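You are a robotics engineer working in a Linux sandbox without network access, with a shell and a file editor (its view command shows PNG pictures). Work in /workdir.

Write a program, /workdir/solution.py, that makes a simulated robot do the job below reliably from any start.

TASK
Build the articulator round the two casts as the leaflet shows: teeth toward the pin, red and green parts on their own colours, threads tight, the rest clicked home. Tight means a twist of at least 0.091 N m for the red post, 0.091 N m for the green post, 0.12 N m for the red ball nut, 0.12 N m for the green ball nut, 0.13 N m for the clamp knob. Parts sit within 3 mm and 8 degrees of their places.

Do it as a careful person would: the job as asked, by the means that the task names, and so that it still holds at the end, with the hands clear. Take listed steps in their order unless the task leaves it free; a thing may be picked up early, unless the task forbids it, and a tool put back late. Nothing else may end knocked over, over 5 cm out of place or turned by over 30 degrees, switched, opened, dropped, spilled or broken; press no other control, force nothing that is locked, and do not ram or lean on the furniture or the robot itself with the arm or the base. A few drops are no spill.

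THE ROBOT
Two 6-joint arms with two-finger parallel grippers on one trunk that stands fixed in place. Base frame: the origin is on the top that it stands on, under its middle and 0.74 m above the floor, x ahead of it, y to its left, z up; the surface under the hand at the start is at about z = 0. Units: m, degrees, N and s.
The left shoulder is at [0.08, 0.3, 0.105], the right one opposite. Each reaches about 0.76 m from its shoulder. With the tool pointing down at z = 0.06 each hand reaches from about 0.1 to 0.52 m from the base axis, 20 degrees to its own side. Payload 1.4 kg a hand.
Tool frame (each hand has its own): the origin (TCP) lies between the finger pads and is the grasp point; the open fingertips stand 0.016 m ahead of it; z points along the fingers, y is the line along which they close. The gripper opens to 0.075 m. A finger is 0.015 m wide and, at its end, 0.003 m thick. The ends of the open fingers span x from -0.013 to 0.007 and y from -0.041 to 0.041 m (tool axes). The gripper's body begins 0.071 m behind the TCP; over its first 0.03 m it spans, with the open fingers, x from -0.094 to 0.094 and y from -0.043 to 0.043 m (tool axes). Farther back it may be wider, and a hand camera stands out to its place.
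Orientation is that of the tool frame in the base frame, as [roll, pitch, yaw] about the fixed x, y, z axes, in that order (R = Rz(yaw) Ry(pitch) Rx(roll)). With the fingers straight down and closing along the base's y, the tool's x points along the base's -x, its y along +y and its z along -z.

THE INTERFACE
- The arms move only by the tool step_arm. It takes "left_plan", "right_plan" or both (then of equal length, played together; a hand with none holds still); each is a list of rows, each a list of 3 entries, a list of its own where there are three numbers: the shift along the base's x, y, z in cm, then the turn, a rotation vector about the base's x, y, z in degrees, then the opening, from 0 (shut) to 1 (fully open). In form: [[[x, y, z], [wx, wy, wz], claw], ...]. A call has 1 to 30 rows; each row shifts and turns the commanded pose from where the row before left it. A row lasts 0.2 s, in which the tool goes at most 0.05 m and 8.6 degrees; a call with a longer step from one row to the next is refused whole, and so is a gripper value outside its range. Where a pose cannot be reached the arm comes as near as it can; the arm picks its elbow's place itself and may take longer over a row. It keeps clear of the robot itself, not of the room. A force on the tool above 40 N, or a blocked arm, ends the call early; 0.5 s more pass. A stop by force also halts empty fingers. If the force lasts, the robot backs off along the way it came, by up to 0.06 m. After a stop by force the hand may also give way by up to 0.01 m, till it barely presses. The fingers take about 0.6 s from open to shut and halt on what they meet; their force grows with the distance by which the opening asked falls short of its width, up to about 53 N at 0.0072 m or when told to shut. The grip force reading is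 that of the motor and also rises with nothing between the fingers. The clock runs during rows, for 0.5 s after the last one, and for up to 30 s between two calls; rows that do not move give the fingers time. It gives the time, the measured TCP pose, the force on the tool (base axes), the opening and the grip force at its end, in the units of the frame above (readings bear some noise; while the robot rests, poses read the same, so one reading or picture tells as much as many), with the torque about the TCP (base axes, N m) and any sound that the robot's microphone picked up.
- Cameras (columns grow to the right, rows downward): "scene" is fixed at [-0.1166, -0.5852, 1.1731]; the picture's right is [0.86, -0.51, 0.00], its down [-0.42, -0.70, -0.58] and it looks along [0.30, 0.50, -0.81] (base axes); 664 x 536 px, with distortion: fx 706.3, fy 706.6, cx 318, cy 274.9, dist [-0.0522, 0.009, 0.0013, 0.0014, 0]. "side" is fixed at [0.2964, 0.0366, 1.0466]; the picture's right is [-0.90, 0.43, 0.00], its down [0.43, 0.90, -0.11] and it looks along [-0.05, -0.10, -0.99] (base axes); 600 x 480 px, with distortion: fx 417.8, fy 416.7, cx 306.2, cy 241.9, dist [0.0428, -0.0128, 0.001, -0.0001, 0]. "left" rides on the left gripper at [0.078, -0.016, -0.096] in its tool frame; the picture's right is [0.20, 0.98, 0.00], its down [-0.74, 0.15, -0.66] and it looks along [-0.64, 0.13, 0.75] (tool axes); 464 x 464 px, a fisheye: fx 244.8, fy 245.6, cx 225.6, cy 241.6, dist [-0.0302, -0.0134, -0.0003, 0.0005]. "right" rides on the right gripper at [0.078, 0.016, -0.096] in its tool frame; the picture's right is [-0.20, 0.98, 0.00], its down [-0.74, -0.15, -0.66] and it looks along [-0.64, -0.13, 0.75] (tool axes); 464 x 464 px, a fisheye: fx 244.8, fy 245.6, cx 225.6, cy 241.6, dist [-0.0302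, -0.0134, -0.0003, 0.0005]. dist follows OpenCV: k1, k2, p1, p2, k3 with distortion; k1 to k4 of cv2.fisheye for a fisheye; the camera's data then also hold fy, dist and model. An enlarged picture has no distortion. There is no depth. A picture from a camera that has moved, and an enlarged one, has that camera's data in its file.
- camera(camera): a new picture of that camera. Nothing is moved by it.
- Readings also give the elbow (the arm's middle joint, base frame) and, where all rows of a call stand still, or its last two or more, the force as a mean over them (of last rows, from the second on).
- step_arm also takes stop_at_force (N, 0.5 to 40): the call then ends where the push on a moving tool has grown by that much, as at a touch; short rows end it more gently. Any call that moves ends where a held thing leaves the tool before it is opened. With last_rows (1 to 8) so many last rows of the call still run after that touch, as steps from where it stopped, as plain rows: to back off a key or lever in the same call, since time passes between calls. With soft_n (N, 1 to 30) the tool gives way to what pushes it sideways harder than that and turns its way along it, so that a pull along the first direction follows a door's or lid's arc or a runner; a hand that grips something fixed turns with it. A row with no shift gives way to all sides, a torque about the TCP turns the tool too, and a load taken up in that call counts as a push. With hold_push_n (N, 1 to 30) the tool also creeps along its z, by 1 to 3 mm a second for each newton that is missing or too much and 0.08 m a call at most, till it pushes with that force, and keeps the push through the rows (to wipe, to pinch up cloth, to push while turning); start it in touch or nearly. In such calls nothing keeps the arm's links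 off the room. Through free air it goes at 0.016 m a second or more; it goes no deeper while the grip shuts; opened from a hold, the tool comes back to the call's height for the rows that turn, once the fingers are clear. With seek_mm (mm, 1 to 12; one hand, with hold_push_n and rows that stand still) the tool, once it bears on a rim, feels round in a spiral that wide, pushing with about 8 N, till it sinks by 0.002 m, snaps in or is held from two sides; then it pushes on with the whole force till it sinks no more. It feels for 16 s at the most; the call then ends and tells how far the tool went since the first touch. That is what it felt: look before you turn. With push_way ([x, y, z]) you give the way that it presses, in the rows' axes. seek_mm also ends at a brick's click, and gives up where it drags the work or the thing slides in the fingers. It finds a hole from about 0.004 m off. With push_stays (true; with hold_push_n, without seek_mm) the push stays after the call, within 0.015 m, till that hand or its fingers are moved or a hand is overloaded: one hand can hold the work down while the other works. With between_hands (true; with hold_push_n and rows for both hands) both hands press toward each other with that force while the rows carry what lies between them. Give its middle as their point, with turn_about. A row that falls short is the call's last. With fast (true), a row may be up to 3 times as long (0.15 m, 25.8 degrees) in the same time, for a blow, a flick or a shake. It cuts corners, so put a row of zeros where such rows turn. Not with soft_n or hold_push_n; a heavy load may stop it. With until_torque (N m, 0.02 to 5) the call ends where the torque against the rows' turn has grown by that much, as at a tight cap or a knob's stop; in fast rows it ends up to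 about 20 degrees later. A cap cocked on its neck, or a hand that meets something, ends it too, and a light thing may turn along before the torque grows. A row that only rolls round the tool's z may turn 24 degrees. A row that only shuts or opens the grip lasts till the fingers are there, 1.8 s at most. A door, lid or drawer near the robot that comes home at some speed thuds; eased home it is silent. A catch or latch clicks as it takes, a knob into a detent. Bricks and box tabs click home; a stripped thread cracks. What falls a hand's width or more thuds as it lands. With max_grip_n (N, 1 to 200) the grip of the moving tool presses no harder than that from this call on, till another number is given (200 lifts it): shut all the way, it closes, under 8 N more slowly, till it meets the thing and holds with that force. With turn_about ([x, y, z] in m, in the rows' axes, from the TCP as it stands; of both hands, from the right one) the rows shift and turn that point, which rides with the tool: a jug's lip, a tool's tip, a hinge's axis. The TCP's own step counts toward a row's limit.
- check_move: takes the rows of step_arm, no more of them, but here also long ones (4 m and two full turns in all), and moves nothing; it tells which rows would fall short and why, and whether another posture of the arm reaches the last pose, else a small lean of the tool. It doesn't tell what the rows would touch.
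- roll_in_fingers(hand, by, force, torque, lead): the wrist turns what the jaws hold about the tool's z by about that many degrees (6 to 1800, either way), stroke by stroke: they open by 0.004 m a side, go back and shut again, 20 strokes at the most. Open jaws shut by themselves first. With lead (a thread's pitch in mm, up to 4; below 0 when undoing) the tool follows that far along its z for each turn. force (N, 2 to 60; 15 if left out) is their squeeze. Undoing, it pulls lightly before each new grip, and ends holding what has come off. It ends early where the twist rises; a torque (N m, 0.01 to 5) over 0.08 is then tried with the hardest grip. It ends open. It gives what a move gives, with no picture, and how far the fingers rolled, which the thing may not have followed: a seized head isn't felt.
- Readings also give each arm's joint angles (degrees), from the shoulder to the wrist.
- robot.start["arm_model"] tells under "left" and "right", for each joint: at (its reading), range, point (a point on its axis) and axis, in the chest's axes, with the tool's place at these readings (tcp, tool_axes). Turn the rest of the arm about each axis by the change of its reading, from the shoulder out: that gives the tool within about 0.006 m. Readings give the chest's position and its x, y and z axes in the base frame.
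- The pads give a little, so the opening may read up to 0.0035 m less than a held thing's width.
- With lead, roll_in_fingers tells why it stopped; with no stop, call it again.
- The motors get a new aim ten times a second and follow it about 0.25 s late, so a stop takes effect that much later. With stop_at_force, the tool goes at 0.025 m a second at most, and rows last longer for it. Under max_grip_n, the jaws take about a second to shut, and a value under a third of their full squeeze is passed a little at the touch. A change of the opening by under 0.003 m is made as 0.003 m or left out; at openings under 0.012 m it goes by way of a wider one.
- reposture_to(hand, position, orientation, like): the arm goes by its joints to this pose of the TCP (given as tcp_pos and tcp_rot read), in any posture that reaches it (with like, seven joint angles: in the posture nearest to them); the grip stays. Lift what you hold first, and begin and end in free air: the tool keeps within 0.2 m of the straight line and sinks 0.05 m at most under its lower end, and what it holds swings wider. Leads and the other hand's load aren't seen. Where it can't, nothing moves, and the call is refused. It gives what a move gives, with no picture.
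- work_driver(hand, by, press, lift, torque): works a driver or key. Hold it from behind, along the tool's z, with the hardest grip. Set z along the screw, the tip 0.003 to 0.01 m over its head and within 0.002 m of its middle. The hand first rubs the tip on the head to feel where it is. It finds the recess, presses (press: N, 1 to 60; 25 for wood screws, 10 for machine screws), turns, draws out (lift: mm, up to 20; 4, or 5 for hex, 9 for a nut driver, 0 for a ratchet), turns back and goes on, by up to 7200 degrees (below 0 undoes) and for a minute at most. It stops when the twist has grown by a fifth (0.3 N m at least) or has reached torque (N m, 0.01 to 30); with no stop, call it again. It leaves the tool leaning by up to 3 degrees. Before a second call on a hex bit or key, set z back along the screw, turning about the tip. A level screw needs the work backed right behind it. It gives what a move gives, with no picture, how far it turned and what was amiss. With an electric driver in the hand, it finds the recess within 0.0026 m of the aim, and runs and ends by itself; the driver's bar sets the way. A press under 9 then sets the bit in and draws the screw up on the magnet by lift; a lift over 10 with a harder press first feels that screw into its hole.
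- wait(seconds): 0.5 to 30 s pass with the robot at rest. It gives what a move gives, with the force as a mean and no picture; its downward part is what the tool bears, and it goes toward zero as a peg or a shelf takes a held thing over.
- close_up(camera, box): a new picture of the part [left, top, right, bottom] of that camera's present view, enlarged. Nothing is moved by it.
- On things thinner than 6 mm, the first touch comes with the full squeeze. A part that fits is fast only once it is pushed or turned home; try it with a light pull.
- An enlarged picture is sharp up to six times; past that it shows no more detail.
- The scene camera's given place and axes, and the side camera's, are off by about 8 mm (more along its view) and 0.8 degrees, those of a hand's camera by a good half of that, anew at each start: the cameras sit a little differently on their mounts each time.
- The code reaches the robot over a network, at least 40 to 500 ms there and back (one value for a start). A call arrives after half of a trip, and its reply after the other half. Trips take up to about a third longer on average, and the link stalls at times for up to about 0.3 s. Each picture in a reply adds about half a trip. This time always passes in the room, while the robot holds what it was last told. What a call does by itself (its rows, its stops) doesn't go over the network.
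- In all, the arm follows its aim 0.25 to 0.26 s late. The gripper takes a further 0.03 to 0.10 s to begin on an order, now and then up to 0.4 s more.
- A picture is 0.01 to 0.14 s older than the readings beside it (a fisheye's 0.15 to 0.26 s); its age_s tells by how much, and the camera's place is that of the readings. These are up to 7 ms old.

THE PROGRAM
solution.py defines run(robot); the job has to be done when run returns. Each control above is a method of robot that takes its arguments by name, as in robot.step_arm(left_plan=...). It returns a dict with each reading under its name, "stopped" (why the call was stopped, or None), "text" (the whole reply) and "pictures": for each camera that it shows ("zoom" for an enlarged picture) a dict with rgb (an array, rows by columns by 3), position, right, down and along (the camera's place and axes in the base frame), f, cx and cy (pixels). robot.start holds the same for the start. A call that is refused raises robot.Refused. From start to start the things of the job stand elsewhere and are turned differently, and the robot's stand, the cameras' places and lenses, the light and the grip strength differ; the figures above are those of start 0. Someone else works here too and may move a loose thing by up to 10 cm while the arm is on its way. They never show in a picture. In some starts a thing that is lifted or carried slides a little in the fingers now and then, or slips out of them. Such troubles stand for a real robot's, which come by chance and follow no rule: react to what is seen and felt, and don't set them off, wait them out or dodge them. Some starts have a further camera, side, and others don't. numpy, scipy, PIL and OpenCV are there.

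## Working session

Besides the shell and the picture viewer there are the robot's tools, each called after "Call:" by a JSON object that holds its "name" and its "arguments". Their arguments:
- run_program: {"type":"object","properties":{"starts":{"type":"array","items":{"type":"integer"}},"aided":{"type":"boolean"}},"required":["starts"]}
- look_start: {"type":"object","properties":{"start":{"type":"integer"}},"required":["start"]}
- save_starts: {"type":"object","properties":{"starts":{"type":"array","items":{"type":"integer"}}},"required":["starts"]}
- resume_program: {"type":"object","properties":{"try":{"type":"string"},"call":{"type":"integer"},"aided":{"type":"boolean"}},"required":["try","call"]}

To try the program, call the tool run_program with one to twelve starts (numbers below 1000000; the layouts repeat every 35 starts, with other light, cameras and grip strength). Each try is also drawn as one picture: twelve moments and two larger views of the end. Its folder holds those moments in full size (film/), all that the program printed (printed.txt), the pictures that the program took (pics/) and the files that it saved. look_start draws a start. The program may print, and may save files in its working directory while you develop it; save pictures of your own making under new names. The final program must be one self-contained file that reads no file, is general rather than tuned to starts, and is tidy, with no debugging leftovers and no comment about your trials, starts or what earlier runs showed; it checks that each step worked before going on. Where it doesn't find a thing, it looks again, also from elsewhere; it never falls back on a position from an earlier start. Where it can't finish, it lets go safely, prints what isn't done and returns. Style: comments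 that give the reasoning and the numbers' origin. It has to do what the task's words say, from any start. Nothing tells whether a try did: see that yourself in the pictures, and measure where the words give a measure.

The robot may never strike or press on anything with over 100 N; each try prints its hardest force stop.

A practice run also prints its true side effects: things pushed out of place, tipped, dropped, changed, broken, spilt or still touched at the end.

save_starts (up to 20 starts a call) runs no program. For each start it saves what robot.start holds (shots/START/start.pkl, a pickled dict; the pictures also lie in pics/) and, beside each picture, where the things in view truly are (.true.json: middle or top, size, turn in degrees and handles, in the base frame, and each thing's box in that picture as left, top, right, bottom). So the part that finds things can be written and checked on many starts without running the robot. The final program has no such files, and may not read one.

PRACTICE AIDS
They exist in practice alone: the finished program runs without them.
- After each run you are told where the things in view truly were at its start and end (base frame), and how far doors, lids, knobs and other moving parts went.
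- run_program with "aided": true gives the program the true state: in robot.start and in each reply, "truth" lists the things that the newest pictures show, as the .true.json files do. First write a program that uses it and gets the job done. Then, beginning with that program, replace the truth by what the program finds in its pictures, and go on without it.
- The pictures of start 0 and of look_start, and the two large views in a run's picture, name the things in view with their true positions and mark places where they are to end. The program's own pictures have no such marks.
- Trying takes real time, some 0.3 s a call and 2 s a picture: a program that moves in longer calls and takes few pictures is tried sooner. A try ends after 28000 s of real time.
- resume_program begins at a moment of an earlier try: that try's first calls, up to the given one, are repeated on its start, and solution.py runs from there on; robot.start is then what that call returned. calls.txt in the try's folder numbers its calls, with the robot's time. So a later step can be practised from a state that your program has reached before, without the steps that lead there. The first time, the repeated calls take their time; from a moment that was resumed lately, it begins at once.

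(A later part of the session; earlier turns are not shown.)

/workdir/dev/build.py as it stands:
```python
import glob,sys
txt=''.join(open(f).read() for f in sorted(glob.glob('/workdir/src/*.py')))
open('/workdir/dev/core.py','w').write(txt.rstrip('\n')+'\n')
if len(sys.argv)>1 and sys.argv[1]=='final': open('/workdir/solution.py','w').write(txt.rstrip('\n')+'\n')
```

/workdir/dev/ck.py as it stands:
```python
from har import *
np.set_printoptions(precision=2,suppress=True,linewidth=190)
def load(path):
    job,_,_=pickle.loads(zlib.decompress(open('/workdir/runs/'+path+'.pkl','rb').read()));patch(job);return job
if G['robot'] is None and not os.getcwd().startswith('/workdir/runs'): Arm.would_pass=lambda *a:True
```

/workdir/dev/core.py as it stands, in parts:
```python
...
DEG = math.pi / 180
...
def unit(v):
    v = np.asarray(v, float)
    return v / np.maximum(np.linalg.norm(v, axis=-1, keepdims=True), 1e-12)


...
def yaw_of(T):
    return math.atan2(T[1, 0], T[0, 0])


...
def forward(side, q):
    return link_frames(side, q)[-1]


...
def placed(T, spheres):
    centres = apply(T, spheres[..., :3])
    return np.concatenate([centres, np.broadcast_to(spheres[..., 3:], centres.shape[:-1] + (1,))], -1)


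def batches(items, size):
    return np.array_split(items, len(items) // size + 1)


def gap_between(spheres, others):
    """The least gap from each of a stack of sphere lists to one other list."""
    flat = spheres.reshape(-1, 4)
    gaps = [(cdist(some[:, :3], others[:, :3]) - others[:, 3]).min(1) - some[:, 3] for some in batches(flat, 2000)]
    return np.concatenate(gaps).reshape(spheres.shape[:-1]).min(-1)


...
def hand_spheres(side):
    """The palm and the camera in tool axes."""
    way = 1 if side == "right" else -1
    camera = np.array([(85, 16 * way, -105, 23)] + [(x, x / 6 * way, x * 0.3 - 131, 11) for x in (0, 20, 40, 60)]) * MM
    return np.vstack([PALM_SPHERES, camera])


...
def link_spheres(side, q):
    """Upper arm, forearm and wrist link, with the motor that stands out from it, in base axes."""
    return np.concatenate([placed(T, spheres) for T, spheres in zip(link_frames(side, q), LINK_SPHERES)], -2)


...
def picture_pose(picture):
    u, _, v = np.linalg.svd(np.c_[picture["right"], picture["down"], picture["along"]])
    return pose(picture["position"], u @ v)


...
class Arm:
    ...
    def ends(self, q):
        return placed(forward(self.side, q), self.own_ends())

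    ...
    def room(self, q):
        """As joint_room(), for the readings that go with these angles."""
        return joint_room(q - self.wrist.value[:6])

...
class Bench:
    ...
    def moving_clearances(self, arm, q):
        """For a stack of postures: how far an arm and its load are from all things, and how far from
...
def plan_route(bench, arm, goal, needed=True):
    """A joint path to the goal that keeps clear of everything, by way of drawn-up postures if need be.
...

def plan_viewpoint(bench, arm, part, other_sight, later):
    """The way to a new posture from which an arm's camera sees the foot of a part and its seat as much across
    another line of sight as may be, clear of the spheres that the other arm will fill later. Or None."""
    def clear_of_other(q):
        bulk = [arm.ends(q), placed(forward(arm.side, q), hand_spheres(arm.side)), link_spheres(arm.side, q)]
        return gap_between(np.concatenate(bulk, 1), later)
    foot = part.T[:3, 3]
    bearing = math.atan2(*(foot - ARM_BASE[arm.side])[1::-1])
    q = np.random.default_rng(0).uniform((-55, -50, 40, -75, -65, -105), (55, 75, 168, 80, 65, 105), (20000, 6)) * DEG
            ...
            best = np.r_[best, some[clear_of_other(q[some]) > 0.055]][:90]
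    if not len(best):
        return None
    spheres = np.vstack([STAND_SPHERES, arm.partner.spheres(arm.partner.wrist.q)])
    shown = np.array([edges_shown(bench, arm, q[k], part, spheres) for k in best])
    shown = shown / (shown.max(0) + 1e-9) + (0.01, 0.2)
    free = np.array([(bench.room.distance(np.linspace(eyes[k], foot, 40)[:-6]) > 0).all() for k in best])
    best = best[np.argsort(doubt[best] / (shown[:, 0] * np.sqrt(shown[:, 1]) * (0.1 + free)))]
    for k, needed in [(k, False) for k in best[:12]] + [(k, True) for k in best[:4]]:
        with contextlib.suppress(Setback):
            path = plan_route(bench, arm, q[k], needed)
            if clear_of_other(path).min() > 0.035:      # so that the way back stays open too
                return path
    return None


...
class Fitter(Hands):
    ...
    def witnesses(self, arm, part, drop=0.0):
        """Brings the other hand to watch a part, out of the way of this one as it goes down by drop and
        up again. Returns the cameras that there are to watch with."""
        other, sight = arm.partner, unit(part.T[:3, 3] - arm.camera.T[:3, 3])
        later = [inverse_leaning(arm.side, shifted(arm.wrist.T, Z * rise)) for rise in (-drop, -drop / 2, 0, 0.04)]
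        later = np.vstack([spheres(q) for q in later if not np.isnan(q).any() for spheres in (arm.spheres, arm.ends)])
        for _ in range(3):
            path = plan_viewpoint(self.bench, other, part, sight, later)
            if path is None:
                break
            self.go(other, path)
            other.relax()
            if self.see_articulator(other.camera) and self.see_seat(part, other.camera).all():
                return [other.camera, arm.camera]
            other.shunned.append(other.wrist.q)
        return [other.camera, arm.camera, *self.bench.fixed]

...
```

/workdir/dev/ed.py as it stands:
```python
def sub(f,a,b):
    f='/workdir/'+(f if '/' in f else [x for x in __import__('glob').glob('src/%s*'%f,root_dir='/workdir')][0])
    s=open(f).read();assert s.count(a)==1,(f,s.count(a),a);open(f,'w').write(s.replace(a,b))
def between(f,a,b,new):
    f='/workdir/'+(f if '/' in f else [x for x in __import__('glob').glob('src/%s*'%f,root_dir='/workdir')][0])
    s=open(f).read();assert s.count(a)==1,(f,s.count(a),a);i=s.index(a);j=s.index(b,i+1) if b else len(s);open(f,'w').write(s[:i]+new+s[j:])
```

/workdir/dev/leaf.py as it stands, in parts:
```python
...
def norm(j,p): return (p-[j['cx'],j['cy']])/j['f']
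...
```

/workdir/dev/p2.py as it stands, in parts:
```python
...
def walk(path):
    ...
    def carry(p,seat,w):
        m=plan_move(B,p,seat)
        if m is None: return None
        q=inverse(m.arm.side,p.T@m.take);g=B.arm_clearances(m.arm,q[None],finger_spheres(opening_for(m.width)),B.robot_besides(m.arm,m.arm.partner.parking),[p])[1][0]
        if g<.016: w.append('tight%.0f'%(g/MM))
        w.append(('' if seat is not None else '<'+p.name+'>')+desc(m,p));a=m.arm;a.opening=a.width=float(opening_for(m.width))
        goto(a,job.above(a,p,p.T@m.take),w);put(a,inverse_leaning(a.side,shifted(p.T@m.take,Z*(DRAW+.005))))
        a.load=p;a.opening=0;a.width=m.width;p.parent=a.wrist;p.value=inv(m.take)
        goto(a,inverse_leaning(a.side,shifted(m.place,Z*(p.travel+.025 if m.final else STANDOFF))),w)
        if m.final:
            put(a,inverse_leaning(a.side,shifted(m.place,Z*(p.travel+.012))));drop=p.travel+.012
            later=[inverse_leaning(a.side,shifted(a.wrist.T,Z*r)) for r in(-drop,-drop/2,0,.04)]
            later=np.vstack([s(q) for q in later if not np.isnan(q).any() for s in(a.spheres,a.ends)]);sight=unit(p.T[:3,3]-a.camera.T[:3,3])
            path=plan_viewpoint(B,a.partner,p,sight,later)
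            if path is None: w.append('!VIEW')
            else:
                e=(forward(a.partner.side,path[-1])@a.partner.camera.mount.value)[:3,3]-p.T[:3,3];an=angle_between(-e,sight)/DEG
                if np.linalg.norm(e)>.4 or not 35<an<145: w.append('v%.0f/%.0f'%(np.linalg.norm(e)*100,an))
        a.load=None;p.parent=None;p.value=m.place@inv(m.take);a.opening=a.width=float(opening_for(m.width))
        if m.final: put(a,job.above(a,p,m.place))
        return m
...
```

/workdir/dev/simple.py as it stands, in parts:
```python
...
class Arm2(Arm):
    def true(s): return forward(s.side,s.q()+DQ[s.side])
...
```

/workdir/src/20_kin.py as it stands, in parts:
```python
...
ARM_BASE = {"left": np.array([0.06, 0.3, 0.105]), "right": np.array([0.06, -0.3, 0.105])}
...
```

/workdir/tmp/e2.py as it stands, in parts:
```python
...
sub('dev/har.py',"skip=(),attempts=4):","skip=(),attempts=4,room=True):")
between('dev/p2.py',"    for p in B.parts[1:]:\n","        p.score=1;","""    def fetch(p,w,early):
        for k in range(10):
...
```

```bash
cd /workdir/dev; cat > v1.py <<'E'
from ck import *
import p2, core
pv=core.plan_viewpoint
def dbg(bench,arm,part,other_sight,later):
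    r=pv(bench,arm,part,other_sight,later)
    if r is None:
        def clear_of_other(q):
            bulk = [arm.ends(q), placed(forward(arm.side, q), hand_spheres(arm.side)), link_spheres(arm.side, q)]
            return gap_between(np.concatenate(bulk, 1), later)
        foot = part.T[:3, 3]
        print(part.name,'foot',foot,'frame',bench.frame.T[:3,3],yaw_of(bench.frame.T)/DEG,'holder q',arm.partner.wrist.q/DEG,'sight',other_sight,'witness',arm.side)
        bearing = math.atan2(*(foot - ARM_BASE[arm.side])[1::-1])
        q = np.random.default_rng(0).uniform((-55, -50, 40, -75, -65, -105), (55, 75, 168, 80, 65, 105), (20000, 6)) * DEG
        q[:, 0] += bearing
        cameras = forward(arm.side, q) @ arm.camera.mount.value
        eyes = cameras[:, :3, 3]
        distance, sights = np.linalg.norm(foot - eyes, axis=1), unit(foot - eyes)
        ok=~(((sights * cameras[:, :3, 2]).sum(1) < math.cos(35 * DEG)) | (distance < 0.13) | (arm.room(q) < 5 * DEG)| (np.linalg.norm(eyes - arm.camera.T[:3, 3], axis=1) < 0.08))
        q=q[ok];print(len(q));m=bench.moving_clearances(arm,q);c=clear_of_other(q)
        print((m[0]>.017).sum(),(m[1]>.017).sum(),(c>.055).sum(),((m.min(0)>.017)&(c>.055)).sum(),'start',clear_of_other(arm.wrist.q[None]),bench.moving_clearances(arm,arm.wrist.q[None]).T)
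        g=q[(m.min(0)>.017)&(c>.055)]
        for k in g[:8]:
            try:
                path=plan_route(bench,arm,k,False);print(k/DEG,clear_of_other(path).min())
            except Setback: print(k/DEG,'no route')
    return r
p2.plan_viewpoint=dbg
p2.walk(sys.argv[1])
E
python3 v1.py 037_start51/ck_12
```

```text
guide pin foot [0.2  0.14 0.13] frame [ 0.27  0.14 -0.  ] -90.93745921549313 holder q [72.8  35.36 34.2  80.72  3.51  6.83] sight [ 0.34  0.56 -0.76] witness left
191
8 5 0 0 start [0.13] [[0.02 0.02]]
037_start51/ck_12 9s guide pin R t30>30,!VIEW
```

```bash
cd /workdir/dev; cat ../src/20_kin.py; cat > v2.py <<'E'
from ck import *
import p2, core
pv=core.plan_viewpoint
def dbg(bench,arm,part,other_sight,later):
    r=pv(bench,arm,part,other_sight,later)
    if r is None:
        def clear_of_other(q):
            bulk = [arm.ends(q), placed(forward(arm.side, q), hand_spheres(arm.side)), link_spheres(arm.side, q)]
            return gap_between(np.concatenate(bulk, 1), later)
        foot = part.T[:3, 3]
        print(part.name,'foot',foot,'frame',bench.frame.T[:3,3],yaw_of(bench.frame.T)/DEG,'holder q',arm.partner.wrist.q/DEG,'sight',other_sight,'witness',arm.side)
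        bearing = math.atan2(*(foot - ARM_BASE[arm.side])[1::-1])
        t=time.time()
        q = np.random.default_rng(0).uniform((-110, -60, 10, -83, -83, -110), (110, 90, 168, 83, 83, 110), (200000, 6)) * DEG
        q[:, 0] += bearing
        cameras = forward(arm.side, q) @ arm.camera.mount.value
        eyes = cameras[:, :3, 3]
        distance, sights = np.linalg.norm(foot - eyes, axis=1), unit(foot - eyes)
        ok=~(((sights * cameras[:, :3, 2]).sum(1) < math.cos(35 * DEG)) | (distance < 0.13) | (arm.room(q) < 5 * DEG)| (np.linalg.norm(eyes - arm.camera.T[:3, 3], axis=1) < 0.08))
        doubt = np.hypot(distance, 0.2) / (np.linalg.norm(np.cross(sights, other_sight), axis=1) + 0.05)
        doubt *= 1 + 2 * (sights[:, 2] + 0.35) ** 2 
        print(time.time()-t)
        q,doubt,eyes=q[ok],doubt[ok],eyes[ok];print(len(q),bearing/DEG);m=np.hstack([bench.moving_clearances(arm,x) for x in batches(q,200)]);c=clear_of_other(q)
        print(time.time()-t)
        print((m[0]>.017).sum(),(m[1]>.017).sum(),(c>.055).sum(),((m.min(0)>.017)&(c>.055)).sum(),'start',clear_of_other(arm.wrist.q[None]),bench.moving_clearances(arm,arm.wrist.q[None]).T)
        g=np.flatnonzero((m.min(0)>.017)&(c>.055));g=g[np.argsort(doubt[g])]
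        for i in g[:10]:
            k=q[i]
            try:
                path=plan_route(bench,arm,k,False);print((k/DEG).round(),'%.2f'%doubt[i],eyes[i]-foot,'%.3f'%clear_of_other(path).min())
            except Setback: print((k/DEG).round(),'%.2f'%doubt[i],'no route')
    return r
p2.plan_viewpoint=dbg
p2.walk(sys.argv[1])
E
python3 v2.py 037_start51/ck_12; cat allck.txt
```

```text
# ======================================================================================
# Arm geometry, worked out from the joint axes in robot.start["arm_model"]. The left arm is the
# mirror image of the right one, so its joints 1, 5 and 6 are counted the other way round here.
# ======================================================================================

SIDES = ("left", "right")
ARM_BASE = {"left": np.array([0.06, 0.3, 0.105]), "right": np.array([0.06, -0.3, 0.105])}
SHOULDER_OUT, UPPER_ARM, FOREARM, WRIST = 0.02, 0.264, 0.25224, 0.074
FOREARM_KINK = 13.76 * DEG
TCP_FROM_WRIST = np.array([0.044, 0.0, 0.1663])        # the fingers stand beside the roll axis
JOINT_LOW = np.array([-148, -88, 2, -88, -88, -118]) * DEG
JOINT_HIGH = np.array([148, 118, 175, 88, 88, 118]) * DEG
TOOL_DOWN = np.diag([-1.0, 1.0, -1.0])


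def link_frames(side, q):
    """Poses of the upper arm, forearm, wrist link, wrist centre and tool, also for a stack of q."""
    q1, q2, q3, q4, q5, q6 = np.moveaxis(q, -1, 0)[..., None]
    turn = rot(Z * q1)
    place = ARM_BASE[side] + SHOULDER_OUT * turn[..., 0]
    frames = []
    for lean, length in ((q2, UPPER_ARM), (q2 + q3 - FOREARM_KINK, FOREARM), (q2 + q3 + q4, WRIST)):
        axes = turn @ rot(Y * lean)
        frames.append(pose(place, axes))
        place = place + axes[..., 2] * length
    axes = axes @ rot(X * q5)
    frames.append(pose(place, axes))
    axes = axes @ rot(Z * q6)
    return frames + [pose(place + axes @ TCP_FROM_WRIST, axes)]


def forward(side, q):
    return link_frames(side, q)[-1]


def jacobian(side, q):
    """Shift and turn of the TCP for a turn of each joint."""
    upper, fore, wrist, centre, tool = link_frames(side, q)
    points = np.array([ARM_BASE[side]] + [T[:3, 3] for T in (upper, fore, wrist, centre, centre)])
    axes = np.array([Z, upper[:3, 1], upper[:3, 1], upper[:3, 1], centre[:3, 0], centre[:3, 2]])
    return np.vstack([np.cross(axes, tool[:3, 3] - points).T, axes.T])


def inverse(side, T):
    """Joint angles (elbow up) for one tool pose or a stack of them; NaN beyond the arm's length."""
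    R = T[..., :3, :3]
    w = T[..., :3, 3] - R @ TCP_FROM_WRIST - ARM_BASE[side]
    q1 = np.arctan2(w[..., 1], w[..., 0])
    c, s = np.cos(q1)[..., None], np.sin(q1)[..., None]
    out, across = c * R[..., 0, :] + s * R[..., 1, :], c * R[..., 1, :] - s * R[..., 0, :]
    lean = np.arctan2(out[..., 2], R[..., 2, 2]) % (2 * math.pi)
    r = np.hypot(w[..., 0], w[..., 1]) - SHOULDER_OUT - WRIST * np.sin(lean)
    h = w[..., 2] - WRIST * np.cos(lean)
    with np.errstate(invalid="ignore"):
        bend = np.arccos((r * r + h * h - UPPER_ARM ** 2 - FOREARM ** 2) / (2 * UPPER_ARM * FOREARM))
    q2 = np.arctan2(r, h) - np.arctan2(FOREARM * np.sin(bend), UPPER_ARM + FOREARM * np.cos(bend))
    q3 = bend + FOREARM_KINK
    return np.stack([q1, q2, q3, lean - q2 - q3, -np.arcsin(np.clip(across[..., 2], -1, 1)),
                     np.arctan2(across[..., 0], across[..., 1])], -1)


def wrist_room(q):
    """Within 0.04 m of the axis of joint 1, a small step of the wrist swings the whole arm round."""
    leans = np.cumsum(q[..., 1:4], -1) - (0, FOREARM_KINK, 0)
    return SHOULDER_OUT + np.sin(leans) @ (UPPER_ARM, FOREARM, WRIST) - 0.04


def joint_room(q):
    """How far the tightest joint is from its end; negative for a pose out of reach."""
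    return np.nan_to_num(np.minimum(np.minimum(q - JOINT_LOW, JOINT_HIGH - q).min(-1), 4 * wrist_room(q)), nan=-1.0)


def inverse_leaning(side, T):
    """As inverse(), but the tool leans outward where the wrist cannot bend so far, as happens high up."""
    for _ in range(5):
        q = inverse(side, T)
        excess = np.nan_to_num(np.maximum(q[..., 3:4] - 82 * DEG, 0), nan=10 * DEG)
        axis = np.cross(unit((T[..., :3, 3] - ARM_BASE[side]) * (1, 1, 0)), Z)
        T = pose(T[..., :3, 3], rot(axis * 0.7 * excess) @ T[..., :3, :3])
    return inverse(side, T)


def weight_torques(q):
    """What the arm's weight asks of joints 2 to 4 (N m). The masses (1.4, 1.0 and 1.45 kg) are guesses
    from the links' sizes; only their ratios matter."""
    upper, fore, hand = np.sin([q[1], q[1] + q[2] - FOREARM_KINK, q[1] + q[2] + q[3]])
    fourth = 1.45 * 0.09 * hand
    third = fourth + (0.13 + 1.45 * FOREARM) * fore
    return 9.81 * np.array([third + (1.4 * 0.13 + 2.45 * UPPER_ARM) * upper, third, fourth])

guide pin foot [0.2  0.14 0.13] frame [ 0.27  0.14 -0.  ] -90.93745921549313 holder q [72.8  35.36 34.2  80.72  3.51  6.83] sight [ 0.34  0.56 -0.76] witness left
0.27496886253356934
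1418 -47.4567703456666
1.0200741291046143
94 90 248 15 start [0.13] [[0.02 0.02]]
[ 32.   9. 124.  66.  67. -92.] 0.37 [0.18 0.22 0.12] 0.102
[ 54. -35. 148.  78.  77. -99.] 0.38 [0.03 0.23 0.18] 0.070
[-132.  -29.  127.   71.  -47.  -71.] 0.40 no route
[-135.  -47.  133.   62.  -51.  -85.] 0.40 no route
[ 23. -26. 126.  76.  21. 101.] 0.42 [-0.02  0.31  0.05] 0.071
[ 30.   4. 112.  81.  73. -75.] 0.44 [0.15 0.21 0.22] 0.101
[-134.  -57.  157.   33.  -63.  -84.] 0.45 no route
[-140.  -32.  145.   66.  -48. -103.] 0.52 no route
[ 42. -42. 132.  68.  64. -98.] 0.55 [0.03 0.15 0.26] 0.057
[  24.   -6.  100.   82.   65. -106.] 0.56 [0.17 0.17 0.29] 0.104
037_start51/ck_12 14s guide pin R t30>30,!VIEW
030_start0 031_start1 031_start2 030_start3 031_start4 031_start5 031_start6 031_start7 033_start8 031_start9 031_start10 030_start11 033_start12 030_start13 031_start14 032_start15 032_start16 032_start17 032_start18 032_start19 033_start20 032_start21 033_start22 032_start23 032_start24 032_start25 032_start26 032_start27 033_start28 033_start29 033_start30 033_start32 033_start33 033_start34
```

```bash
cd /workdir/dev; cat > e1.py <<'E'
from ed import *
sub('66','def plan_viewpoint(bench, arm, part, other_sight, later):','def plan_viewpoint(bench, arm, part, other_sight, later, twisted):')
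sub('66','''    q = np.random.default_rng(0).uniform((-55, -50, 40, -75, -65, -105), (55, 75, 168, 80, 65, 105), (20000, 6)) * DEG
''','''    low, high = np.array([(-55, -50, 40, -75, -65, -105), (55, 75, 168, 80, 65, 105)]) * DEG
    if twisted:                                         # a seat near the arm's foot is only seen over the shoulder
        low, high = np.array([(-110, -60, 10, -83, -83, -110), (110, 90, 168, 83, 83, 110)]) * DEG
    q = np.random.default_rng(0).uniform(low, high, (200000 if twisted else 20000, 6))
''')
sub('66',"for k, needed in [(k, False) for k in best[:12]]","for k, needed in [(k, False) for k in best[:16]]")
sub('74','''        for _ in range(3):
            path = plan_viewpoint(self.bench, other, part, sight, later)
            if path is None:
                break
''','''        for twisted in (False, False, True, True):
            path = plan_viewpoint(self.bench, other, part, sight, later, twisted)
            if path is None:
                continue
''')
sub('dev/p2.py',"path=plan_viewpoint(B,a.partner,p,sight,later)\n","path=plan_viewpoint(B,a.partner,p,sight,later,False)\n            if path is None: path=plan_viewpoint(B,a.partner,p,sight,later,True);w.append('<twisted>')\n")
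E
python3 e1.py; python3 build.py; (for c in 031_start1 031_start5 033_start8 031_start14; do python3 p2.py $c/ck_01; done > ../tmp/a.txt 2>&1 &  for c in 032_start16 033_start22 032_start26 033_start34; do python3 p2.py $c/ck_01; done > ../tmp/b.txt 2>&1; wait); cat ../tmp/a.txt ../tmp/b.txt
```

```text
031_start1/ck_01 47s guide pin R t23>22,<twisted> | clamp knob gw,gw,gw,!NONE,l200/0
031_start5/ck_01 38s pin table R t2>0,<twisted> | guide pin R t30>30,<twisted>
033_start8/ck_01 45s cross bar <clamp knob>L* t0>0,L t0>0 | pin table gw,L* t34>8,R t37>52 | guide pin R t30>30,<twisted>
031_start14/ck_01 40s guide pin R t30>30,<twisted>
032_start16/ck_01 41s lower cast tight16,L* t15>15,L t7>7 | guide pin R t30>30,<twisted>
033_start22/ck_01 39s cross bar <support pin>R* t0>0,L t23>23 | lower cast tight13,L* t8>7,L t8>7 | guide pin R t30>30,<twisted>
032_start26/ck_01 39s lower cast tight-4,L* t30>30,shy-32,shy-28,L t8>7 | guide pin R t30>30,<twisted>
033_start34/ck_01 59s red nut R* t30>30,L* t0>0,L t38>53,l200/0 | pin table R t30>30,<twisted>
```

```bash
cd /workdir; cat dev/lg.sh; grep -n "SETBACK\|=====\|SURVEY" runs/037_start65/log.txt | cut -c1-420; W=170 dev/lg.sh 037_start65 2590 2720
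```

```text
#!/bin/bash
# lg.sh RUN FROM TO [all]: the log between two times, without the plain lines
awk -v a=$2 -v b=$3 '$1+0>=a && $1+0<=b' /workdir/runs/$1/log.txt | if [ -z "$4" ]; then grep -v "see#.*[0-9] $\|creep\|CHECKP"; else cat; fi | sed 's/  */ /g' | cut -c1-${W:-170}
28: 172.8 SURVEY off [8.0 -0.9 0.5] rack 0.69; lower frame 0.59; upper frame 0.77; cross bar 0.68; lower cast 0.56; upper cast 0.58; orange plate 0.76; black plate 0.76; guide pin 0.66; red post 0.79; green post 0.68; support pin 0.38; red ball nut 0.67; green ball nut 0.53; pin table 0.67; clamp knob 0.76; joint cap 0.77; joint cap 0.80
30: 172.8 ===== red post
143: 482.0 ===== green post
247: 772.4 ===== cross bar
301: 845.0 ===== red ball nut
399:1189.5 ===== green ball nut
509:1538.8 ===== black plate
602:1658.0 ===== pin table
762:1814.0 ===== lower cast
851:1935.6 ===== upper cast
913:2009.3 ===== orange plate
967:2073.6 ===== upper frame
1057:2166.0 ===== guide pin
1151:2255.0 ===== clamp knob
1251:2611.1 ===== support pin
1270:2657.8 SETBACK support pin, attempt 1: the support pin is not in the fingers
1307:2706.8 SETBACK support pin, attempt 2: no hand can take the support pin
1334:2761.4 SETBACK support pin, attempt 3: the support pin is not where it was
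1364:2819.5 SETBACK support pin, attempt 4: the support pin is not where it was
1391:2877.8 SETBACK support pin, attempt 5: the support pin is not where it was
1421:2932.9 SETBACK support pin, attempt 6: the support pin is not where it was
2605.9 stroke = 40 left -47 push 12 lim 0.41 0.46 0.55
2605.9 see_articulator = left True yaw -88.5
2611.1 see_articulator = left True yaw -88.6
2611.1 tighten = turned 2207
2611.1 TRUE clamp knob rel [0.1 -0.0 121.0] yaw -39 tilt 0 z [113.0 128.0] frame [305.0 224.0] -89.0
2611.1 ===== support pin
2611.1 plan support pin NONE 0.1s
2611.1 give_way [311.2 -600.6 6.2]
2611.1 plan support pin NONE 0.1s
2611.1 give_way [311.2 -600.6 6.2]
2611.1 plan support pin right final=False tilt 7>8 take[-0.0 1.5 22.2] q[-54 40 76 70 -4 35]>[ 49 19 108 52 -7 94] 1.3s
2624.7 travel = right p[305.2 -581.1 51.3] F[-0.3 -2.3 1.9] Mz0.11 w21.8
2624.7 pick support pin
2626.8 see#659 ri support pin 0.35 su0.6 d[-1.4 1.1 -0.6] 0.3 REJ
2630.0 see#660 ri support pin 0.33 su0.4 d[-0.9 0.3 -0.5] 0.3 REJ
2636.1 see#661 ri support pin 0.32 su0.4 d[-0.4 0.9 -1.0] 0.3 REJ
2642.0 see#662 ri support pin 0.35 su0.5 d[0.2 -1.6 0.4] 0.3 REJ
2647.8 see#663 ri support pin 0.34 su0.2 d[-0.0 -0.5 -0.1] 0.2 REJ
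2647.8 close_in = J2 1.78 rest [2.6 -4.8 -1.6] tilt 0.5 p[304.2 -580.6 33.1] F[-0.4 1.4 1.5] Mz-0.01 w21.8
2657.8 SETBACK support pin, attempt 1: the support pin is not in the fingers
2657.8 clear_hands 
2663.4 find support pin
2666.3 travel = right p[254.2 -542.7 272.8] F[2.9 -5.6 6.7] Mz0.11 w22.1
2666.3 admit right support pin 0.38 at [264.3 -591.0 6.5]
2669.1 travel = right p[328.8 -544.4 270.2] F[-7.3 4.5 -8.1] Mz0.04 w22.1
2672.2 travel = right p[184.7 -535.0 276.2] F[4.8 -2.4 5.6] Mz-0.07 w22.1
2672.2 see#666 si support pin 0.28 su1.5 d[8.3 -6.7 3.5] 1.4 REJ
2676.3 travel = right p[324.6 -399.2 278.9] F[-5.4 0.0 -6.3] Mz0.05 w22.1
2676.3 admit right support pin 0.48 at [303.3 -429.2 6.5]
2680.6 travel = right p[183.3 -400.9 238.6] F[4.4 1.7 3.8] Mz-0.11 w22.1
2684.2 travel = right p[259.9 -547.8 278.5] F[-2.4 5.3 -5.9] Mz0.05 w22.1
2687.1 travel = right p[328.3 -543.0 271.3] F[-6.6 4.2 -9.4] Mz0.11 w22.1
2690.2 travel = right p[185.4 -540.5 277.9] F[4.4 -2.7 5.4] Mz-0.10 w22.1
2694.3 travel = right p[324.5 -400.5 279.3] F[-5.4 -0.3 -7.1] Mz0.09 w22.1
2698.6 travel = right p[184.1 -402.2 239.0] F[4.4 1.6 4.4] Mz-0.15 w22.1
2702.6 travel = right p[372.6 -494.8 269.5] F[-6.7 3.4 -8.2] Mz0.09 w22.1
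2702.6 admit right support pin 0.48 at [628.9 -583.4 6.5]
2706.8 travel = right p[46.4 -538.9 271.7] F[2.1 -3.3 4.9] Mz-0.10 w22.1
2706.8 plan support pin NONE 0.0s
2706.8 give_way [630.2 -603.6 6.4]
2706.8 plan support pin NONE 0.0s
2706.8 give_way [630.2 -603.6 6.4]
2706.8 plan support pin NONE 0.0s
2706.8 give_way [630.2 -603.6 6.4]
2706.8 plan support pin NONE 0.0s
2706.8 SETBACK support pin, attempt 2: no hand can take the support pin
2706.8 clear_hands 
2712.3 find support pin
2715.9 travel = right p[388.9 -473.2 271.7] F[-5.1 0.5 -5.5] Mz0.15 w22.1
2718.3 travel = right p[373.4 -496.4 271.0] F[4.7 -1.8 5.1] Mz0.03 w22.1
```

```bash
cd /workdir; cat dev/crop.py; ls shots | tr '\n' ' '; python3 - <<'E'
import json,glob
for s in (30,65):
    for f in glob.glob('shots/%d/**/*.true.json'%s,recursive=True):
        d=json.load(open(f))
        th=d if isinstance(d,list) else d.get('things',d)
        print(f,[(t['name'],t.get('centre')) for t in th if 'rod' in t['name'] or 'pin' in t['name']])
E
head -27 runs/037_start65/log.txt | cut -c1-150; ls runs/037_start65 runs/037_start65/pics | head -40
```

```text
# crops of the saved start pictures round a base point: crop.py start x y [start x y ...]
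from ck import *
import json
a=sys.argv[1:];rows=[]
for s,x,y in zip(a[::3],a[1::3],a[2::3]):
    d=pickle.load(open('/workdir/shots/%s/start.pkl'%s,'rb'));ims=[]
    for c in('scene','side'):
        p=d['pictures'].get(c)
        if p is None: ims.append(np.zeros((300,300,3),np.uint8));continue
        l=apply(inv(picture_pose(p)),[float(x)/1e3,float(y)/1e3,0]);u,v=p['cx']+p['f']*l[0]/l[2],p['cy']+p['f']*l[1]/l[2];h=0.13*p['f']/l[2]
        M=np.array([[150/h,0,150-u*150/h],[0,150/h,150-v*150/h]]);im=cv2.warpAffine(p['rgb'],M,(300,300),flags=cv2.INTER_CUBIC)
        cv2.circle(im,(150,150),3,(255,0,255),1);cv2.putText(im,s+' '+c,(3,15),0,.5,(255,255,0),1);ims.append(im)
    rows.append(np.hstack(ims))
if len(rows)%2: rows.append(rows[0]*0)
cv2.imwrite('/workdir/tmp/m.png',np.vstack([np.hstack(rows[k:k+2]) for k in range(0,len(rows),2)])[...,::-1])
0 1 10 11 12 13 14 15 16 17 18 19 2 20 21 22 23 24 25 26 27 28 29 3 30 31 32 33 34 4 5 6 7 8 9 shots/30/pics/000_side.true.json [('guide pin', [0.396, -0.062, 0.061]), ('pin table', [0.569, -0.029, 0.005])]
shots/30/pics/000_scene.true.json [('guide pin', [0.396, -0.062, 0.061]), ('pin table', [0.569, -0.029, 0.005])]
shots/30/pics/000_right.true.json [('guide pin', [0.396, -0.062, 0.061]), ('pin table', [0.569, -0.029, 0.005])]
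shots/30/pics/000_left.true.json [('guide pin', [0.396, -0.062, 0.061]), ('pin table', [0.569, -0.029, 0.005])]
  11.6 admit side support pin 0.35 at [334.1 36.9 6.5]
  11.6 admit side support pin 0.39 at [280.9 -107.2 6.5]
  11.6 admit side clamp knob 0.77 at [184.8 1.3 7.3]
  11.6 admit side upper cast 0.59 at [105.4 97.1 21.1]
  11.6 admit side support pin 0.45 at [330.4 37.4 6.5]
  11.6 admit side support pin 0.51 at [328.7 38.2 6.5]
  11.6 admit side red ball nut 0.66 at [291.3 82.0 8.8]
  11.6 admit side rack 0.53 at [379.2 30.1 20.8]
  11.6 admit side guide pin 0.41 at [400.4 -56.2 61.6]
  11.6 admit side green ball nut 0.72 at [466.0 30.4 8.8]
  11.6 admit side red post 0.70 at [402.6 112.7 50.4]
  11.6 admit side green post 0.50 at [402.6 69.5 50.2]
  11.6 admit side joint cap 0.73 at [493.8 96.0 5.4]
  11.6 admit side lower frame 0.70 at [308.6 227.8 12.2]
  11.6 admit side cross bar 0.84 at [452.4 285.8 4.0]
  11.6 admit side pin table 0.71 at [572.4 -24.1 5.0]
  11.6 admit side lower cast 0.55 at [145.6 446.2 16.1]
  11.6 admit side black plate 0.57 at [233.6 435.5 6.6]
  11.6 admit side upper frame 0.73 at [402.9 449.7 10.1]
  11.6 admit side joint cap 0.65 at [146.4 202.8 5.4]
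  11.6 admit scene orange plate 0.77 at [186.8 143.2 15.0]
  11.6 admit scene support pin 0.40 at [329.0 40.0 6.5]
  72.0 admit left lower cast 0.56 at [152.8 440.5 16.2]
  75.9 admit left support pin 0.44 at [594.3 540.7 6.5]
  82.6 admit left support pin 0.46 at [585.8 392.1 6.5]
 103.3 admit left support pin 0.41 at [327.4 27.9 6.5]
 123.9 admit right support pin 0.50 at [282.9 -560.5 6.5]
runs/037_start65:
calls.txt
ck_01.pkl
ck_02.pkl
ck_03.pkl
ck_04.pkl
ck_05.pkl
ck_06.pkl
ck_07.pkl
ck_08.pkl
ck_09.pkl
ck_10.pkl
ck_11.pkl
ck_12.pkl
ck_13.pkl
ck_14.pkl
ck_fail.pkl
film
film.png
log.txt
obs.pkl
ov
pics
printed.txt
sends.pkl
solution.py

runs/037_start65/pics:
000_left.json
000_left.png
000_right.json
000_right.png
000_scene.json
000_scene.png
000_side.json
000_side.png
001_zoom.json
001_zoom.png
004_zoom.json
004_zoom.png
```

View /workdir/runs/037_start65/film.png

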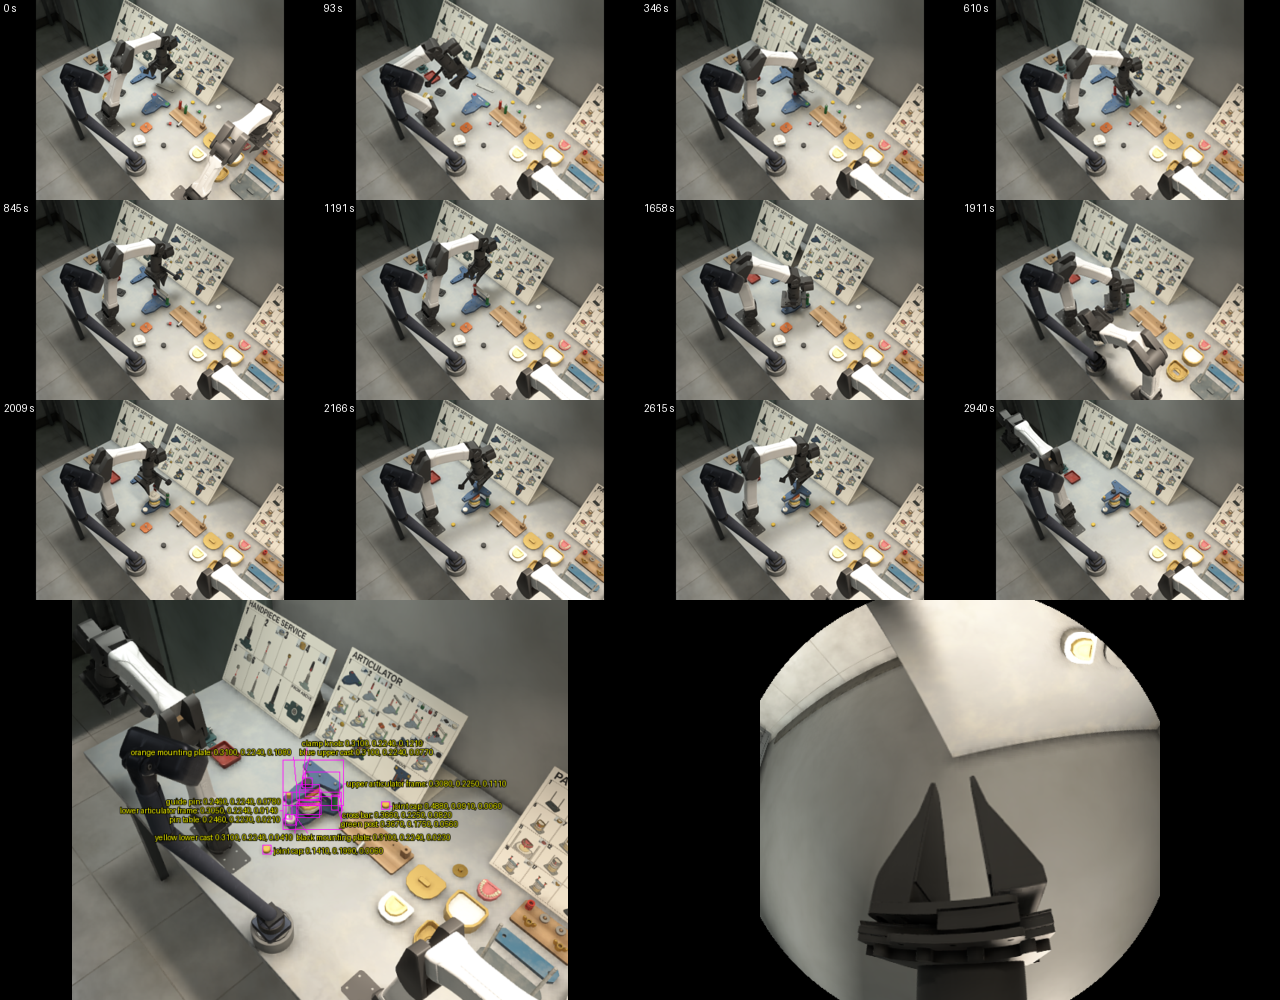

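```bash
cd /workdir; python3 - <<'E'
import json,glob,cv2,numpy as np
ims=[]
for f in sorted(glob.glob('runs/037_start65/pics/*_zoom.json'))[:70]:
    j=json.load(open(f))
    R=np.array([j['right'],j['down'],j['along']]);l=R@(np.array([.329,.038,.006])-j['position'])
    u,v=j['cx']+j['f']*l[0]/l[2],j['cy']+j['f']*l[1]/l[2]
    im=cv2.imread(f.replace('.json','.png'))
    if l[2]>0 and 30<u<im.shape[1]-30 and 30<v<im.shape[0]-30:
        h=.06*j['f']/l[2];M=np.array([[160/h,0,160-u*160/h],[0,160/h,160-v*160/h]]);o=cv2.warpAffine(im,M,(320,320),flags=cv2.INTER_CUBIC);cv2.putText(o,f[-13:-10],(3,15),0,.5,(0,255,255),1);ims.append(o)
ims=ims[:12]
while len(ims)%4: ims.append(ims[0]*0)
cv2.imwrite('tmp/m.png',np.vstack([np.hstack(ims[k:k+4]) for k in range(0,len(ims),4)]))
E
cat src/60_find.py; cat src/38_kit.py
```

```text
# ======================================================================================
# Finding parts. A picture is redrawn as if the camera looked straight down, so that a part looks
# much the same wherever it lies, and the edges of each way that it can lie are slid over it.
# ======================================================================================

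PLAN_SCALE = 0.7 * MM                                   # per pixel on the bench


def from_above(view, centre, half):
    """The square round a point of the bench, as the same eye would see it looking straight down."""
    eye, size = view.T[:3, 3], round(2 * half / PLAN_SCALE)
    camera = Node(inv(view.T) @ pose(eye, TOOL_DOWN), view.camera)
    focal = eye[2] / PLAN_SCALE
    middle = size / 2 - ((centre - eye) @ TOOL_DOWN)[:2] / PLAN_SCALE
    grid = np.stack(np.meshgrid(np.arange(size), np.arange(size)), -1)
    ground = eye + np.dstack([(grid - middle) / focal, np.ones((size, size))]) @ TOOL_DOWN * eye[2]
    source = view.project(ground.reshape(-1, 3)).reshape(size, size, 2)
    above = View(sample(view.image, source[..., 0], source[..., 1]), focal, middle, camera, 1.0, blur=0.4)
    coarse = ground[::6, ::6]
    seen = view.unblocked(coarse.reshape(-1, 3)).reshape(coarse.shape[:2]) & (coarse[..., 0] > BENCH_EDGE)
    above.valid = view.shows(source) & (cv2.resize(seen.astype(np.uint8), (size, size)) > 0)
    return above


def silhouette(project, bodies, shape, margin):
    """The pixels of a picture of that shape which bodies cover, grown by a margin."""
    mask = np.zeros(shape, np.uint8)
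    for body in bodies:
        T = body.T
        for corners in body.shape.corners:
            cv2.fillConvexPoly(mask, cv2.convexHull(project(apply(T, corners)).round().astype(np.int32)), 1)
    return cv2.dilate(mask, np.ones((2 * margin + 1, 2 * margin + 1))) > 0


def colour_match(view, body, others):
    """How well the faces of a body, away from their edges, have the colours that they should."""
    corners = view.project(apply(body.T, body.shape.hull))
    low, high = corners.min(0).clip(0, view.size - 9), corners.max(0).clip(9, view.size)
    step = max(1.5, math.sqrt(np.prod(high - low)) / 24)
    u, v = np.meshgrid(np.arange(low[0], high[0], step), np.arange(low[1], high[1], step))
    _, colours, numbers = first_hit([body, *others], view.T[:3, 3], view.rays(np.c_[u.ravel(), v.ravel()]))
    colours = np.where(numbers == 0, colours, NONE).reshape(u.shape)
    total = weight = 0.0
    for colour in set(colours.ravel().tolist()) - {NONE, ANY}:
        inside = ndimage.binary_erosion(colours == colour)
        if inside.sum() > 3:                            # small faces count for more than their area
            total += math.sqrt(inside.sum()) * sample(view.face_likeness(colour), u, v)[inside].mean()
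            weight += math.sqrt(inside.sum())
    return total / weight if weight else 0.0


def suggestions(above, part, rests, free):
    """Poses of a part that suit a picture from above, the best first. Its middle is sought only where
    the free pixels hold enough of its colour, or of edges if it is as grey as the bench."""
    shape, found = part.shape, []
    shrink = 2 if shape.radius < 0.055 else 4
    content = above.plain_edges() if part.colour in (WHITE, STEEL) else above.face_likeness(part.colour)
    size = round(min(1.5 * shape.radius, 0.035) / PLAN_SCALE) | 1
    likely = (cv2.blur(content * free, (size, size)) > 0.07) & above.valid
    places = np.argwhere(likely[::shrink, ::shrink])[:, ::-1]
    for up in rests if len(places) else ():
        upright = abs(up[2]) > 0.999
        turn = 2 * math.pi / (part.spins if upright else 1)
        # Its rim turns by no more than the edge maps forgive, which is two of their pixels either way.
        count = 1 if upright and part.spins == ROUND else round(turn * shape.radius / (4.5 * shrink * PLAN_SCALE))
        # Over a window this wide, parallax moves its top against its foot by no more than that either.
        window = min(0.25, 6 * shrink * PLAN_SCALE * above.T[2, 3] / np.ptp(shape.hull @ up))
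        windows = (places - places.min(0)) * shrink * PLAN_SCALE // window
        for number in np.unique(windows, axis=0):
            here = places[(windows == number).all(1)]
            middle = (here.min(0) + here.max(0)) // 2
            for T in part.resting(up, np.arange(count) * turn / count):
                mark = apply(T, shape.middle_of(part.colour))
                body = Body(shape, shifted(T, above.on_level(middle * shrink, mark[2]) - mark))
                scores = Edges(above, body, [body], 3.0 * shrink, everywhere=True).slide(here - middle, shrink)
                for _ in range(2):
                    best = here[scores.argmax()]
                    found.append((scores.max(), shifted(T, above.on_level(best * shrink, mark[2]) - mark)))
                    scores[np.abs(here - best).max(1) * shrink * PLAN_SCALE < 0.015] = 0
    found.sort(key=lambda item: -item[0])
    kept = []                                           # no more than three tries at one place
    for score, T in found:
        middle = apply(T, shape.middle)
        if score > max(0.3, 0.6 * found[0][0]) and sum(np.linalg.norm(middle - other) < 0.015 for other in kept) < 3:
            kept.append(middle)
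            yield T


def lies_flat(T):
    return np.abs(T[2, :3]).max() > 0.99


def free_spread(T, place, height):
    """Standard deviations for a part that rests on something. One that leans may lean more or less."""
    return [place, place, height] + [(0.5 if lies_flat(T) else 9) * DEG] * 2 + [8 * DEG]


def lowest_of(part, T):
    return apply(T, part.shape.hull)[:, 2].min()


def slid_to(view, part, T, level):
    """The pose that looks the same in a view, but rests on a surface at that level."""
    sight = view.T[:3, 3] - apply(T, part.shape.middle)
    return shifted(T, sight / sight[2] * (level - lowest_of(part, T)))


def look_alikes(view, part):
    """The poses that a part's present one is mistaken for from afar: turned about, or either side up."""
    middle = apply(part.T, part.shape.middle)
    turns = yaw_of(part.T) + np.array([0, math.pi][:1 + (part.spins == 1)])
    poses = [T for up in part.rests if abs(up[2]) > 0.999 and up @ part.T[2, :3] < 0.99 for T in part.resting(up, turns)]
    if part.spins == 1 or part.T[2, 2] ** 2 < 0.99:
        poses.append(pose(rotation=rot(Z * math.pi)) @ part.T)
    return [slid_to(view, part, shifted(T, middle - apply(T, part.shape.middle)), lowest_of(part, part.T)) for T in poses]


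def mark_shown(view, part, T, others):
    """How well the edges of a part's mark show: 0.4 or more where it is, and under 0.15 where it is not."""
    body = Body(part.shape, T)
    edges = Edges(view, body, [body, *others], 2.0)
    near = np.linalg.norm(edges.points / MM - part.mark[:3], axis=1) < part.mark[3]
    if near.sum() < 6:
        return 0.25
    edges.measure(3)
    return edges.misses(2.0)[2][near].mean()


def trial(view, part, T, others):
    """Fits a part by itself, from a pose. Returns a score from 0 to 1, and the pose."""
    belief, body = Belief(), Body(part.shape, T)
    belief.add(body, free_spread(T, 2 * MM, 4 * MM))
    (found, count), = fit(belief, view, [body], others, reach=8, slide=False)
    if found < 0.25 * count:
        return 0.0, T
    whole = Edges(view, body, [body], everywhere=True, blocked=False).due.sum()
    score = found / (0.6 * count + 0.4 * whole + 4) * colour_match(view, body, others)
    return score, slid_to(view, part, body.T, lowest_of(part, T))


# ======================================================================================
# The kit: where each part belongs, how it may lie about, and where it can be held.
# ======================================================================================

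ROUND = 24                                              # a round part is tried in so many spins


def leaning(degrees):
    """Which way is up, in the axes of a part that has fallen over by an angle about its x."""
    return rot(X * degrees * DEG) @ Z


def count_usual(ways):
    """In a list of ways, the rare ones follow after None."""
    return [way is None for way in [*ways, None]].index(True)


Grips = namedtuple("Grips", "pose width price")


def grips_at(sites, is_round):
    """The tool poses, in a part's axes, that hold it at the sites: from every side round the line of
    closing and to several depths. Deep holds at the first site are the cheapest."""
    grips, usual = [], count_usual(sites)
    for number, (point, line, width, (least, most)) in enumerate(filter(None, sites)):
        price = 0.3 * number if number < usual else 4.0
        for angle, flip in itertools.product(np.arange(-180, 180, 7.5), (0,) if is_round else (0, 180)):
            axes = swing(Y, line) @ rot(Y * angle * DEG) @ TOOL_DOWN @ rot(Z * flip * DEG)
            for depth in np.linspace(least, most, 1 + min(5, round((most - least) / 1.3))):
                grips.append((pose(np.multiply(point, MM) + axes @ (Z * depth * MM - TIP), axes), width * MM,
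                              price + math.exp((least - depth) / 3)))
    return Grips(*map(np.array, zip(*grips))) if grips else None


class Part(Body):
    """Lengths are given in millimetres.

    seat: its place in the lower frame, and the part that carries it.
    spins: how many turns about z leave it the same.
    rests: which way may be up when it lies about.
    grips: the point between the pads, the line of closing, the width, and the range of how far the
        fingertips may pass that point. The rare ones serve to get it out of a tight place.
    travel: how far it goes down from first meeting a peg to its seat; thread: how much of that is screwed.
    twist: what the task asks of a thread, in N m.
    layings: the ways, besides the first of rests, that it may be set down for a new grip.
    loose: it neither screws nor clicks, but is held by later parts.
    mark: a sphere round the feature that tells which way it lies, where its outline does not.
    """

    def __init__(self, name, shape, colour, seat, on=None, spins=1, rests=(0,), grips=(), travel=0, thread=0,
                 twist=0.0, layings=(), loose=False, mark=None):
        super().__init__(shape, pose(0.27 * X))         # till it is seen, the search for it begins mid-bench
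        self.name, self.colour, self.on, self.spins, self.loose = name, colour, on, spins, loose
        self.seat, self.stages, self.thread = pose(np.multiply(seat, MM)), np.ravel(travel) * MM, thread * MM
        self.travel = self.stages[0]
        self.usual = count_usual(rests)
        self.rests = [leaning(rest) if np.isscalar(rest) else rest for rest in rests if rest is not None]
        self.layings = [(self.rests[0], 0.0)] + [(leaning(angle), 1.0) for angle in layings]
        self.grips = grips_at(grips, spins == ROUND)
        self.small = shape.radius < 0.025 or spins == ROUND   # such a one often lies on top of another
        self.score, self.home, self.clicked = 0.0, False, False
        self.mark, self.twist, self.turned = mark, twist, 0.0
        self.cramped = 0                                # how often there seemed to be no room to take it
        self.duds = []                                  # where it seemed to be, but was not from close by

    def resting(self, up, yaws):
        """Its poses with that way up and its middle over the origin, one for each of the yaws."""
        rotation = swing(up, Z) if up[2] > -0.999 else rot(X * math.pi)
        place = -rotation @ self.shape.middle
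        place[2] = -(self.shape.hull @ up).min()
        return pose(rotation=rot(np.outer(yaws, Z))) @ pose(place, rotation)


def kit():
    """The parts in the order of the leaflet."""
    disc, hole = (0, 38, None, 180, 90, 142), (0, 0, 0, 5.5)
    frame = Part("lower frame", lower_frame(), BLUE, (0, 0, 0))
    posts = [Part(name + " post", post(colour), colour, (x, 56, 16), frame, ROUND, (0, None, 90),
                  [((0, 0, 50), Y, 16, (4, 17))], travel=11, thread=4, twist=0.091, layings=(90,))
             for name, colour, x in (("red", RED, -50), ("green", GREEN, 50))]
    bar = Part("cross bar", cross_bar(), STEEL, (0, 56, 78), frame, 2, (0, None, 90),
               [((x, 0, 3.9), Y, 19.8, (0, 3)) for x in (0, -25, 25)], travel=17, loose=True)
    nuts = [Part(name + " ball nut", ball_nut(colour), colour, (x, 56, 86), on, ROUND, (90, 108, 0),
                 [((0, 0, 6.5), Y, 17.7, (1.5, 8)), None, ((0, 0, 12.2), Z, 24.4, (4, 4))], travel=9, thread=6, twist=0.12)
            for name, colour, x, on in (("red", RED, -50, posts[0]), ("green", GREEN, 50, posts[1]))]
    plate_grips = [((0, 0, 4), line, width, (0, 12)) for line, width in ((X, 58), (Y, 50), (X + Y, 65), (Y - X, 65))]
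    plate_grips += [None] + [((x * way, y * way, 4), line, width, (1, 2.3))
                             for x, y, line, width in ((0, 13, X, 58), (16, 0, Y, 50)) for way in (-1, 1)]
    cast_faces = [(0, 5, X, 59.4), (0, 0, Y, 54), (6.5, 0, (0.63, 0.77, 0), 62.7), (-6.5, 0, (-0.63, 0.77, 0), 62.7)]

    def cast_grips(z, less, depths):
        return [((x, y, z), line, width - less, depths) for x, y, line, width in cast_faces] + [None] + [
            ((x, y, z + 3.5), line, width - less, (1.5, 2.8)) for x, y, line, width in [(0, 17, X, 59.4), *cast_faces]]
    black = Part("black plate", black_plate(), BLACK, (0, 0, 16), frame, 2, (0, None, 180, 90), plate_grips,
                 travel=7, layings=(90,), loose=True, mark=(0, 0, 11, 17))
    table = Part("pin table", pin_table(), WHITE, (0, -64, 16), frame, ROUND, disc,
                 [((0, 0, 5.5), Y, 28, (1.5, 8))], travel=6, layings=(90, 97), mark=hole)
    lower = Part("lower cast", lower_cast(), YELLOW, (0, 0, 24), black, 1, (0, None, 180, -90),
                 cast_grips(6, 0, (1.5, 12)), travel=5, layings=(-90,), loose=True)
    upper = Part("upper cast", upper_cast(), WHITE, (0, 0, 56), lower, 1, (0, None, 180, -90),
                 cast_grips(30, 0.8, (3, 12)), travel=5, layings=(-90,), loose=True)
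    orange = Part("orange plate", orange_plate(), ORANGE, (0, 0, 93), upper, 1, (0, None, 139, -139, 90),
                  plate_grips, travel=5, layings=(90,), loose=True, mark=(0, -17, 12, 6))
    top = Part("upper frame", upper_frame(), BLUE, (0, 0, 101), orange, 1, (0, None, 180, -90),
               [((0, 15, 6.5), X, 40, (1.5, 12)), None, ((0, -18, 6.5), X, 40, (3, 4.3))],
               travel=(22, 9), layings=(-90,), loose=True, mark=(0, 46, 17, 6))
    pin = Part("guide pin", guide_pin(), YELLOW, (0, -64, 26), top, ROUND, (0, None, -87),
               [((0, 0, 96), Y, 13.8, (3, 8))], travel=88, loose=True)
    knob = Part("clamp knob", clamp_knob(), BLACK, (0, 0, 114), orange, ROUND, disc,
                [((0, 0, 8.5), Y, 25.6, (2, 7))], travel=9, thread=6, twist=0.13, layings=(90, 97), mark=hole)
    support = Part("support pin", support_pin(), BLACK, (0, 46, 114), top, ROUND, (90, None, 0),
                   [((0, 0, 22), Y, 12, (1.5, 12)), None, ((0, 0, 7), Y, 12, (3, 3)), ((0, 0, 33), Y, 13, (3, 3)),
                    ((0, 0, 20.1), Z, 40.2, (3, 3))], travel=7)
    caps = [Part("joint cap", joint_cap(), YELLOW, (x, 56, 114), top, ROUND, (0, 38, 180, None, 90, 142),
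                 [((0, 0, 4.5), Y, 22, (0, 8))], travel=6, layings=(90, 97), mark=hole) for x in (-50, 50)]
    return [frame, *posts, bar, *nuts, black, table, lower, upper, orange, top, pin, knob, support, *caps]
```

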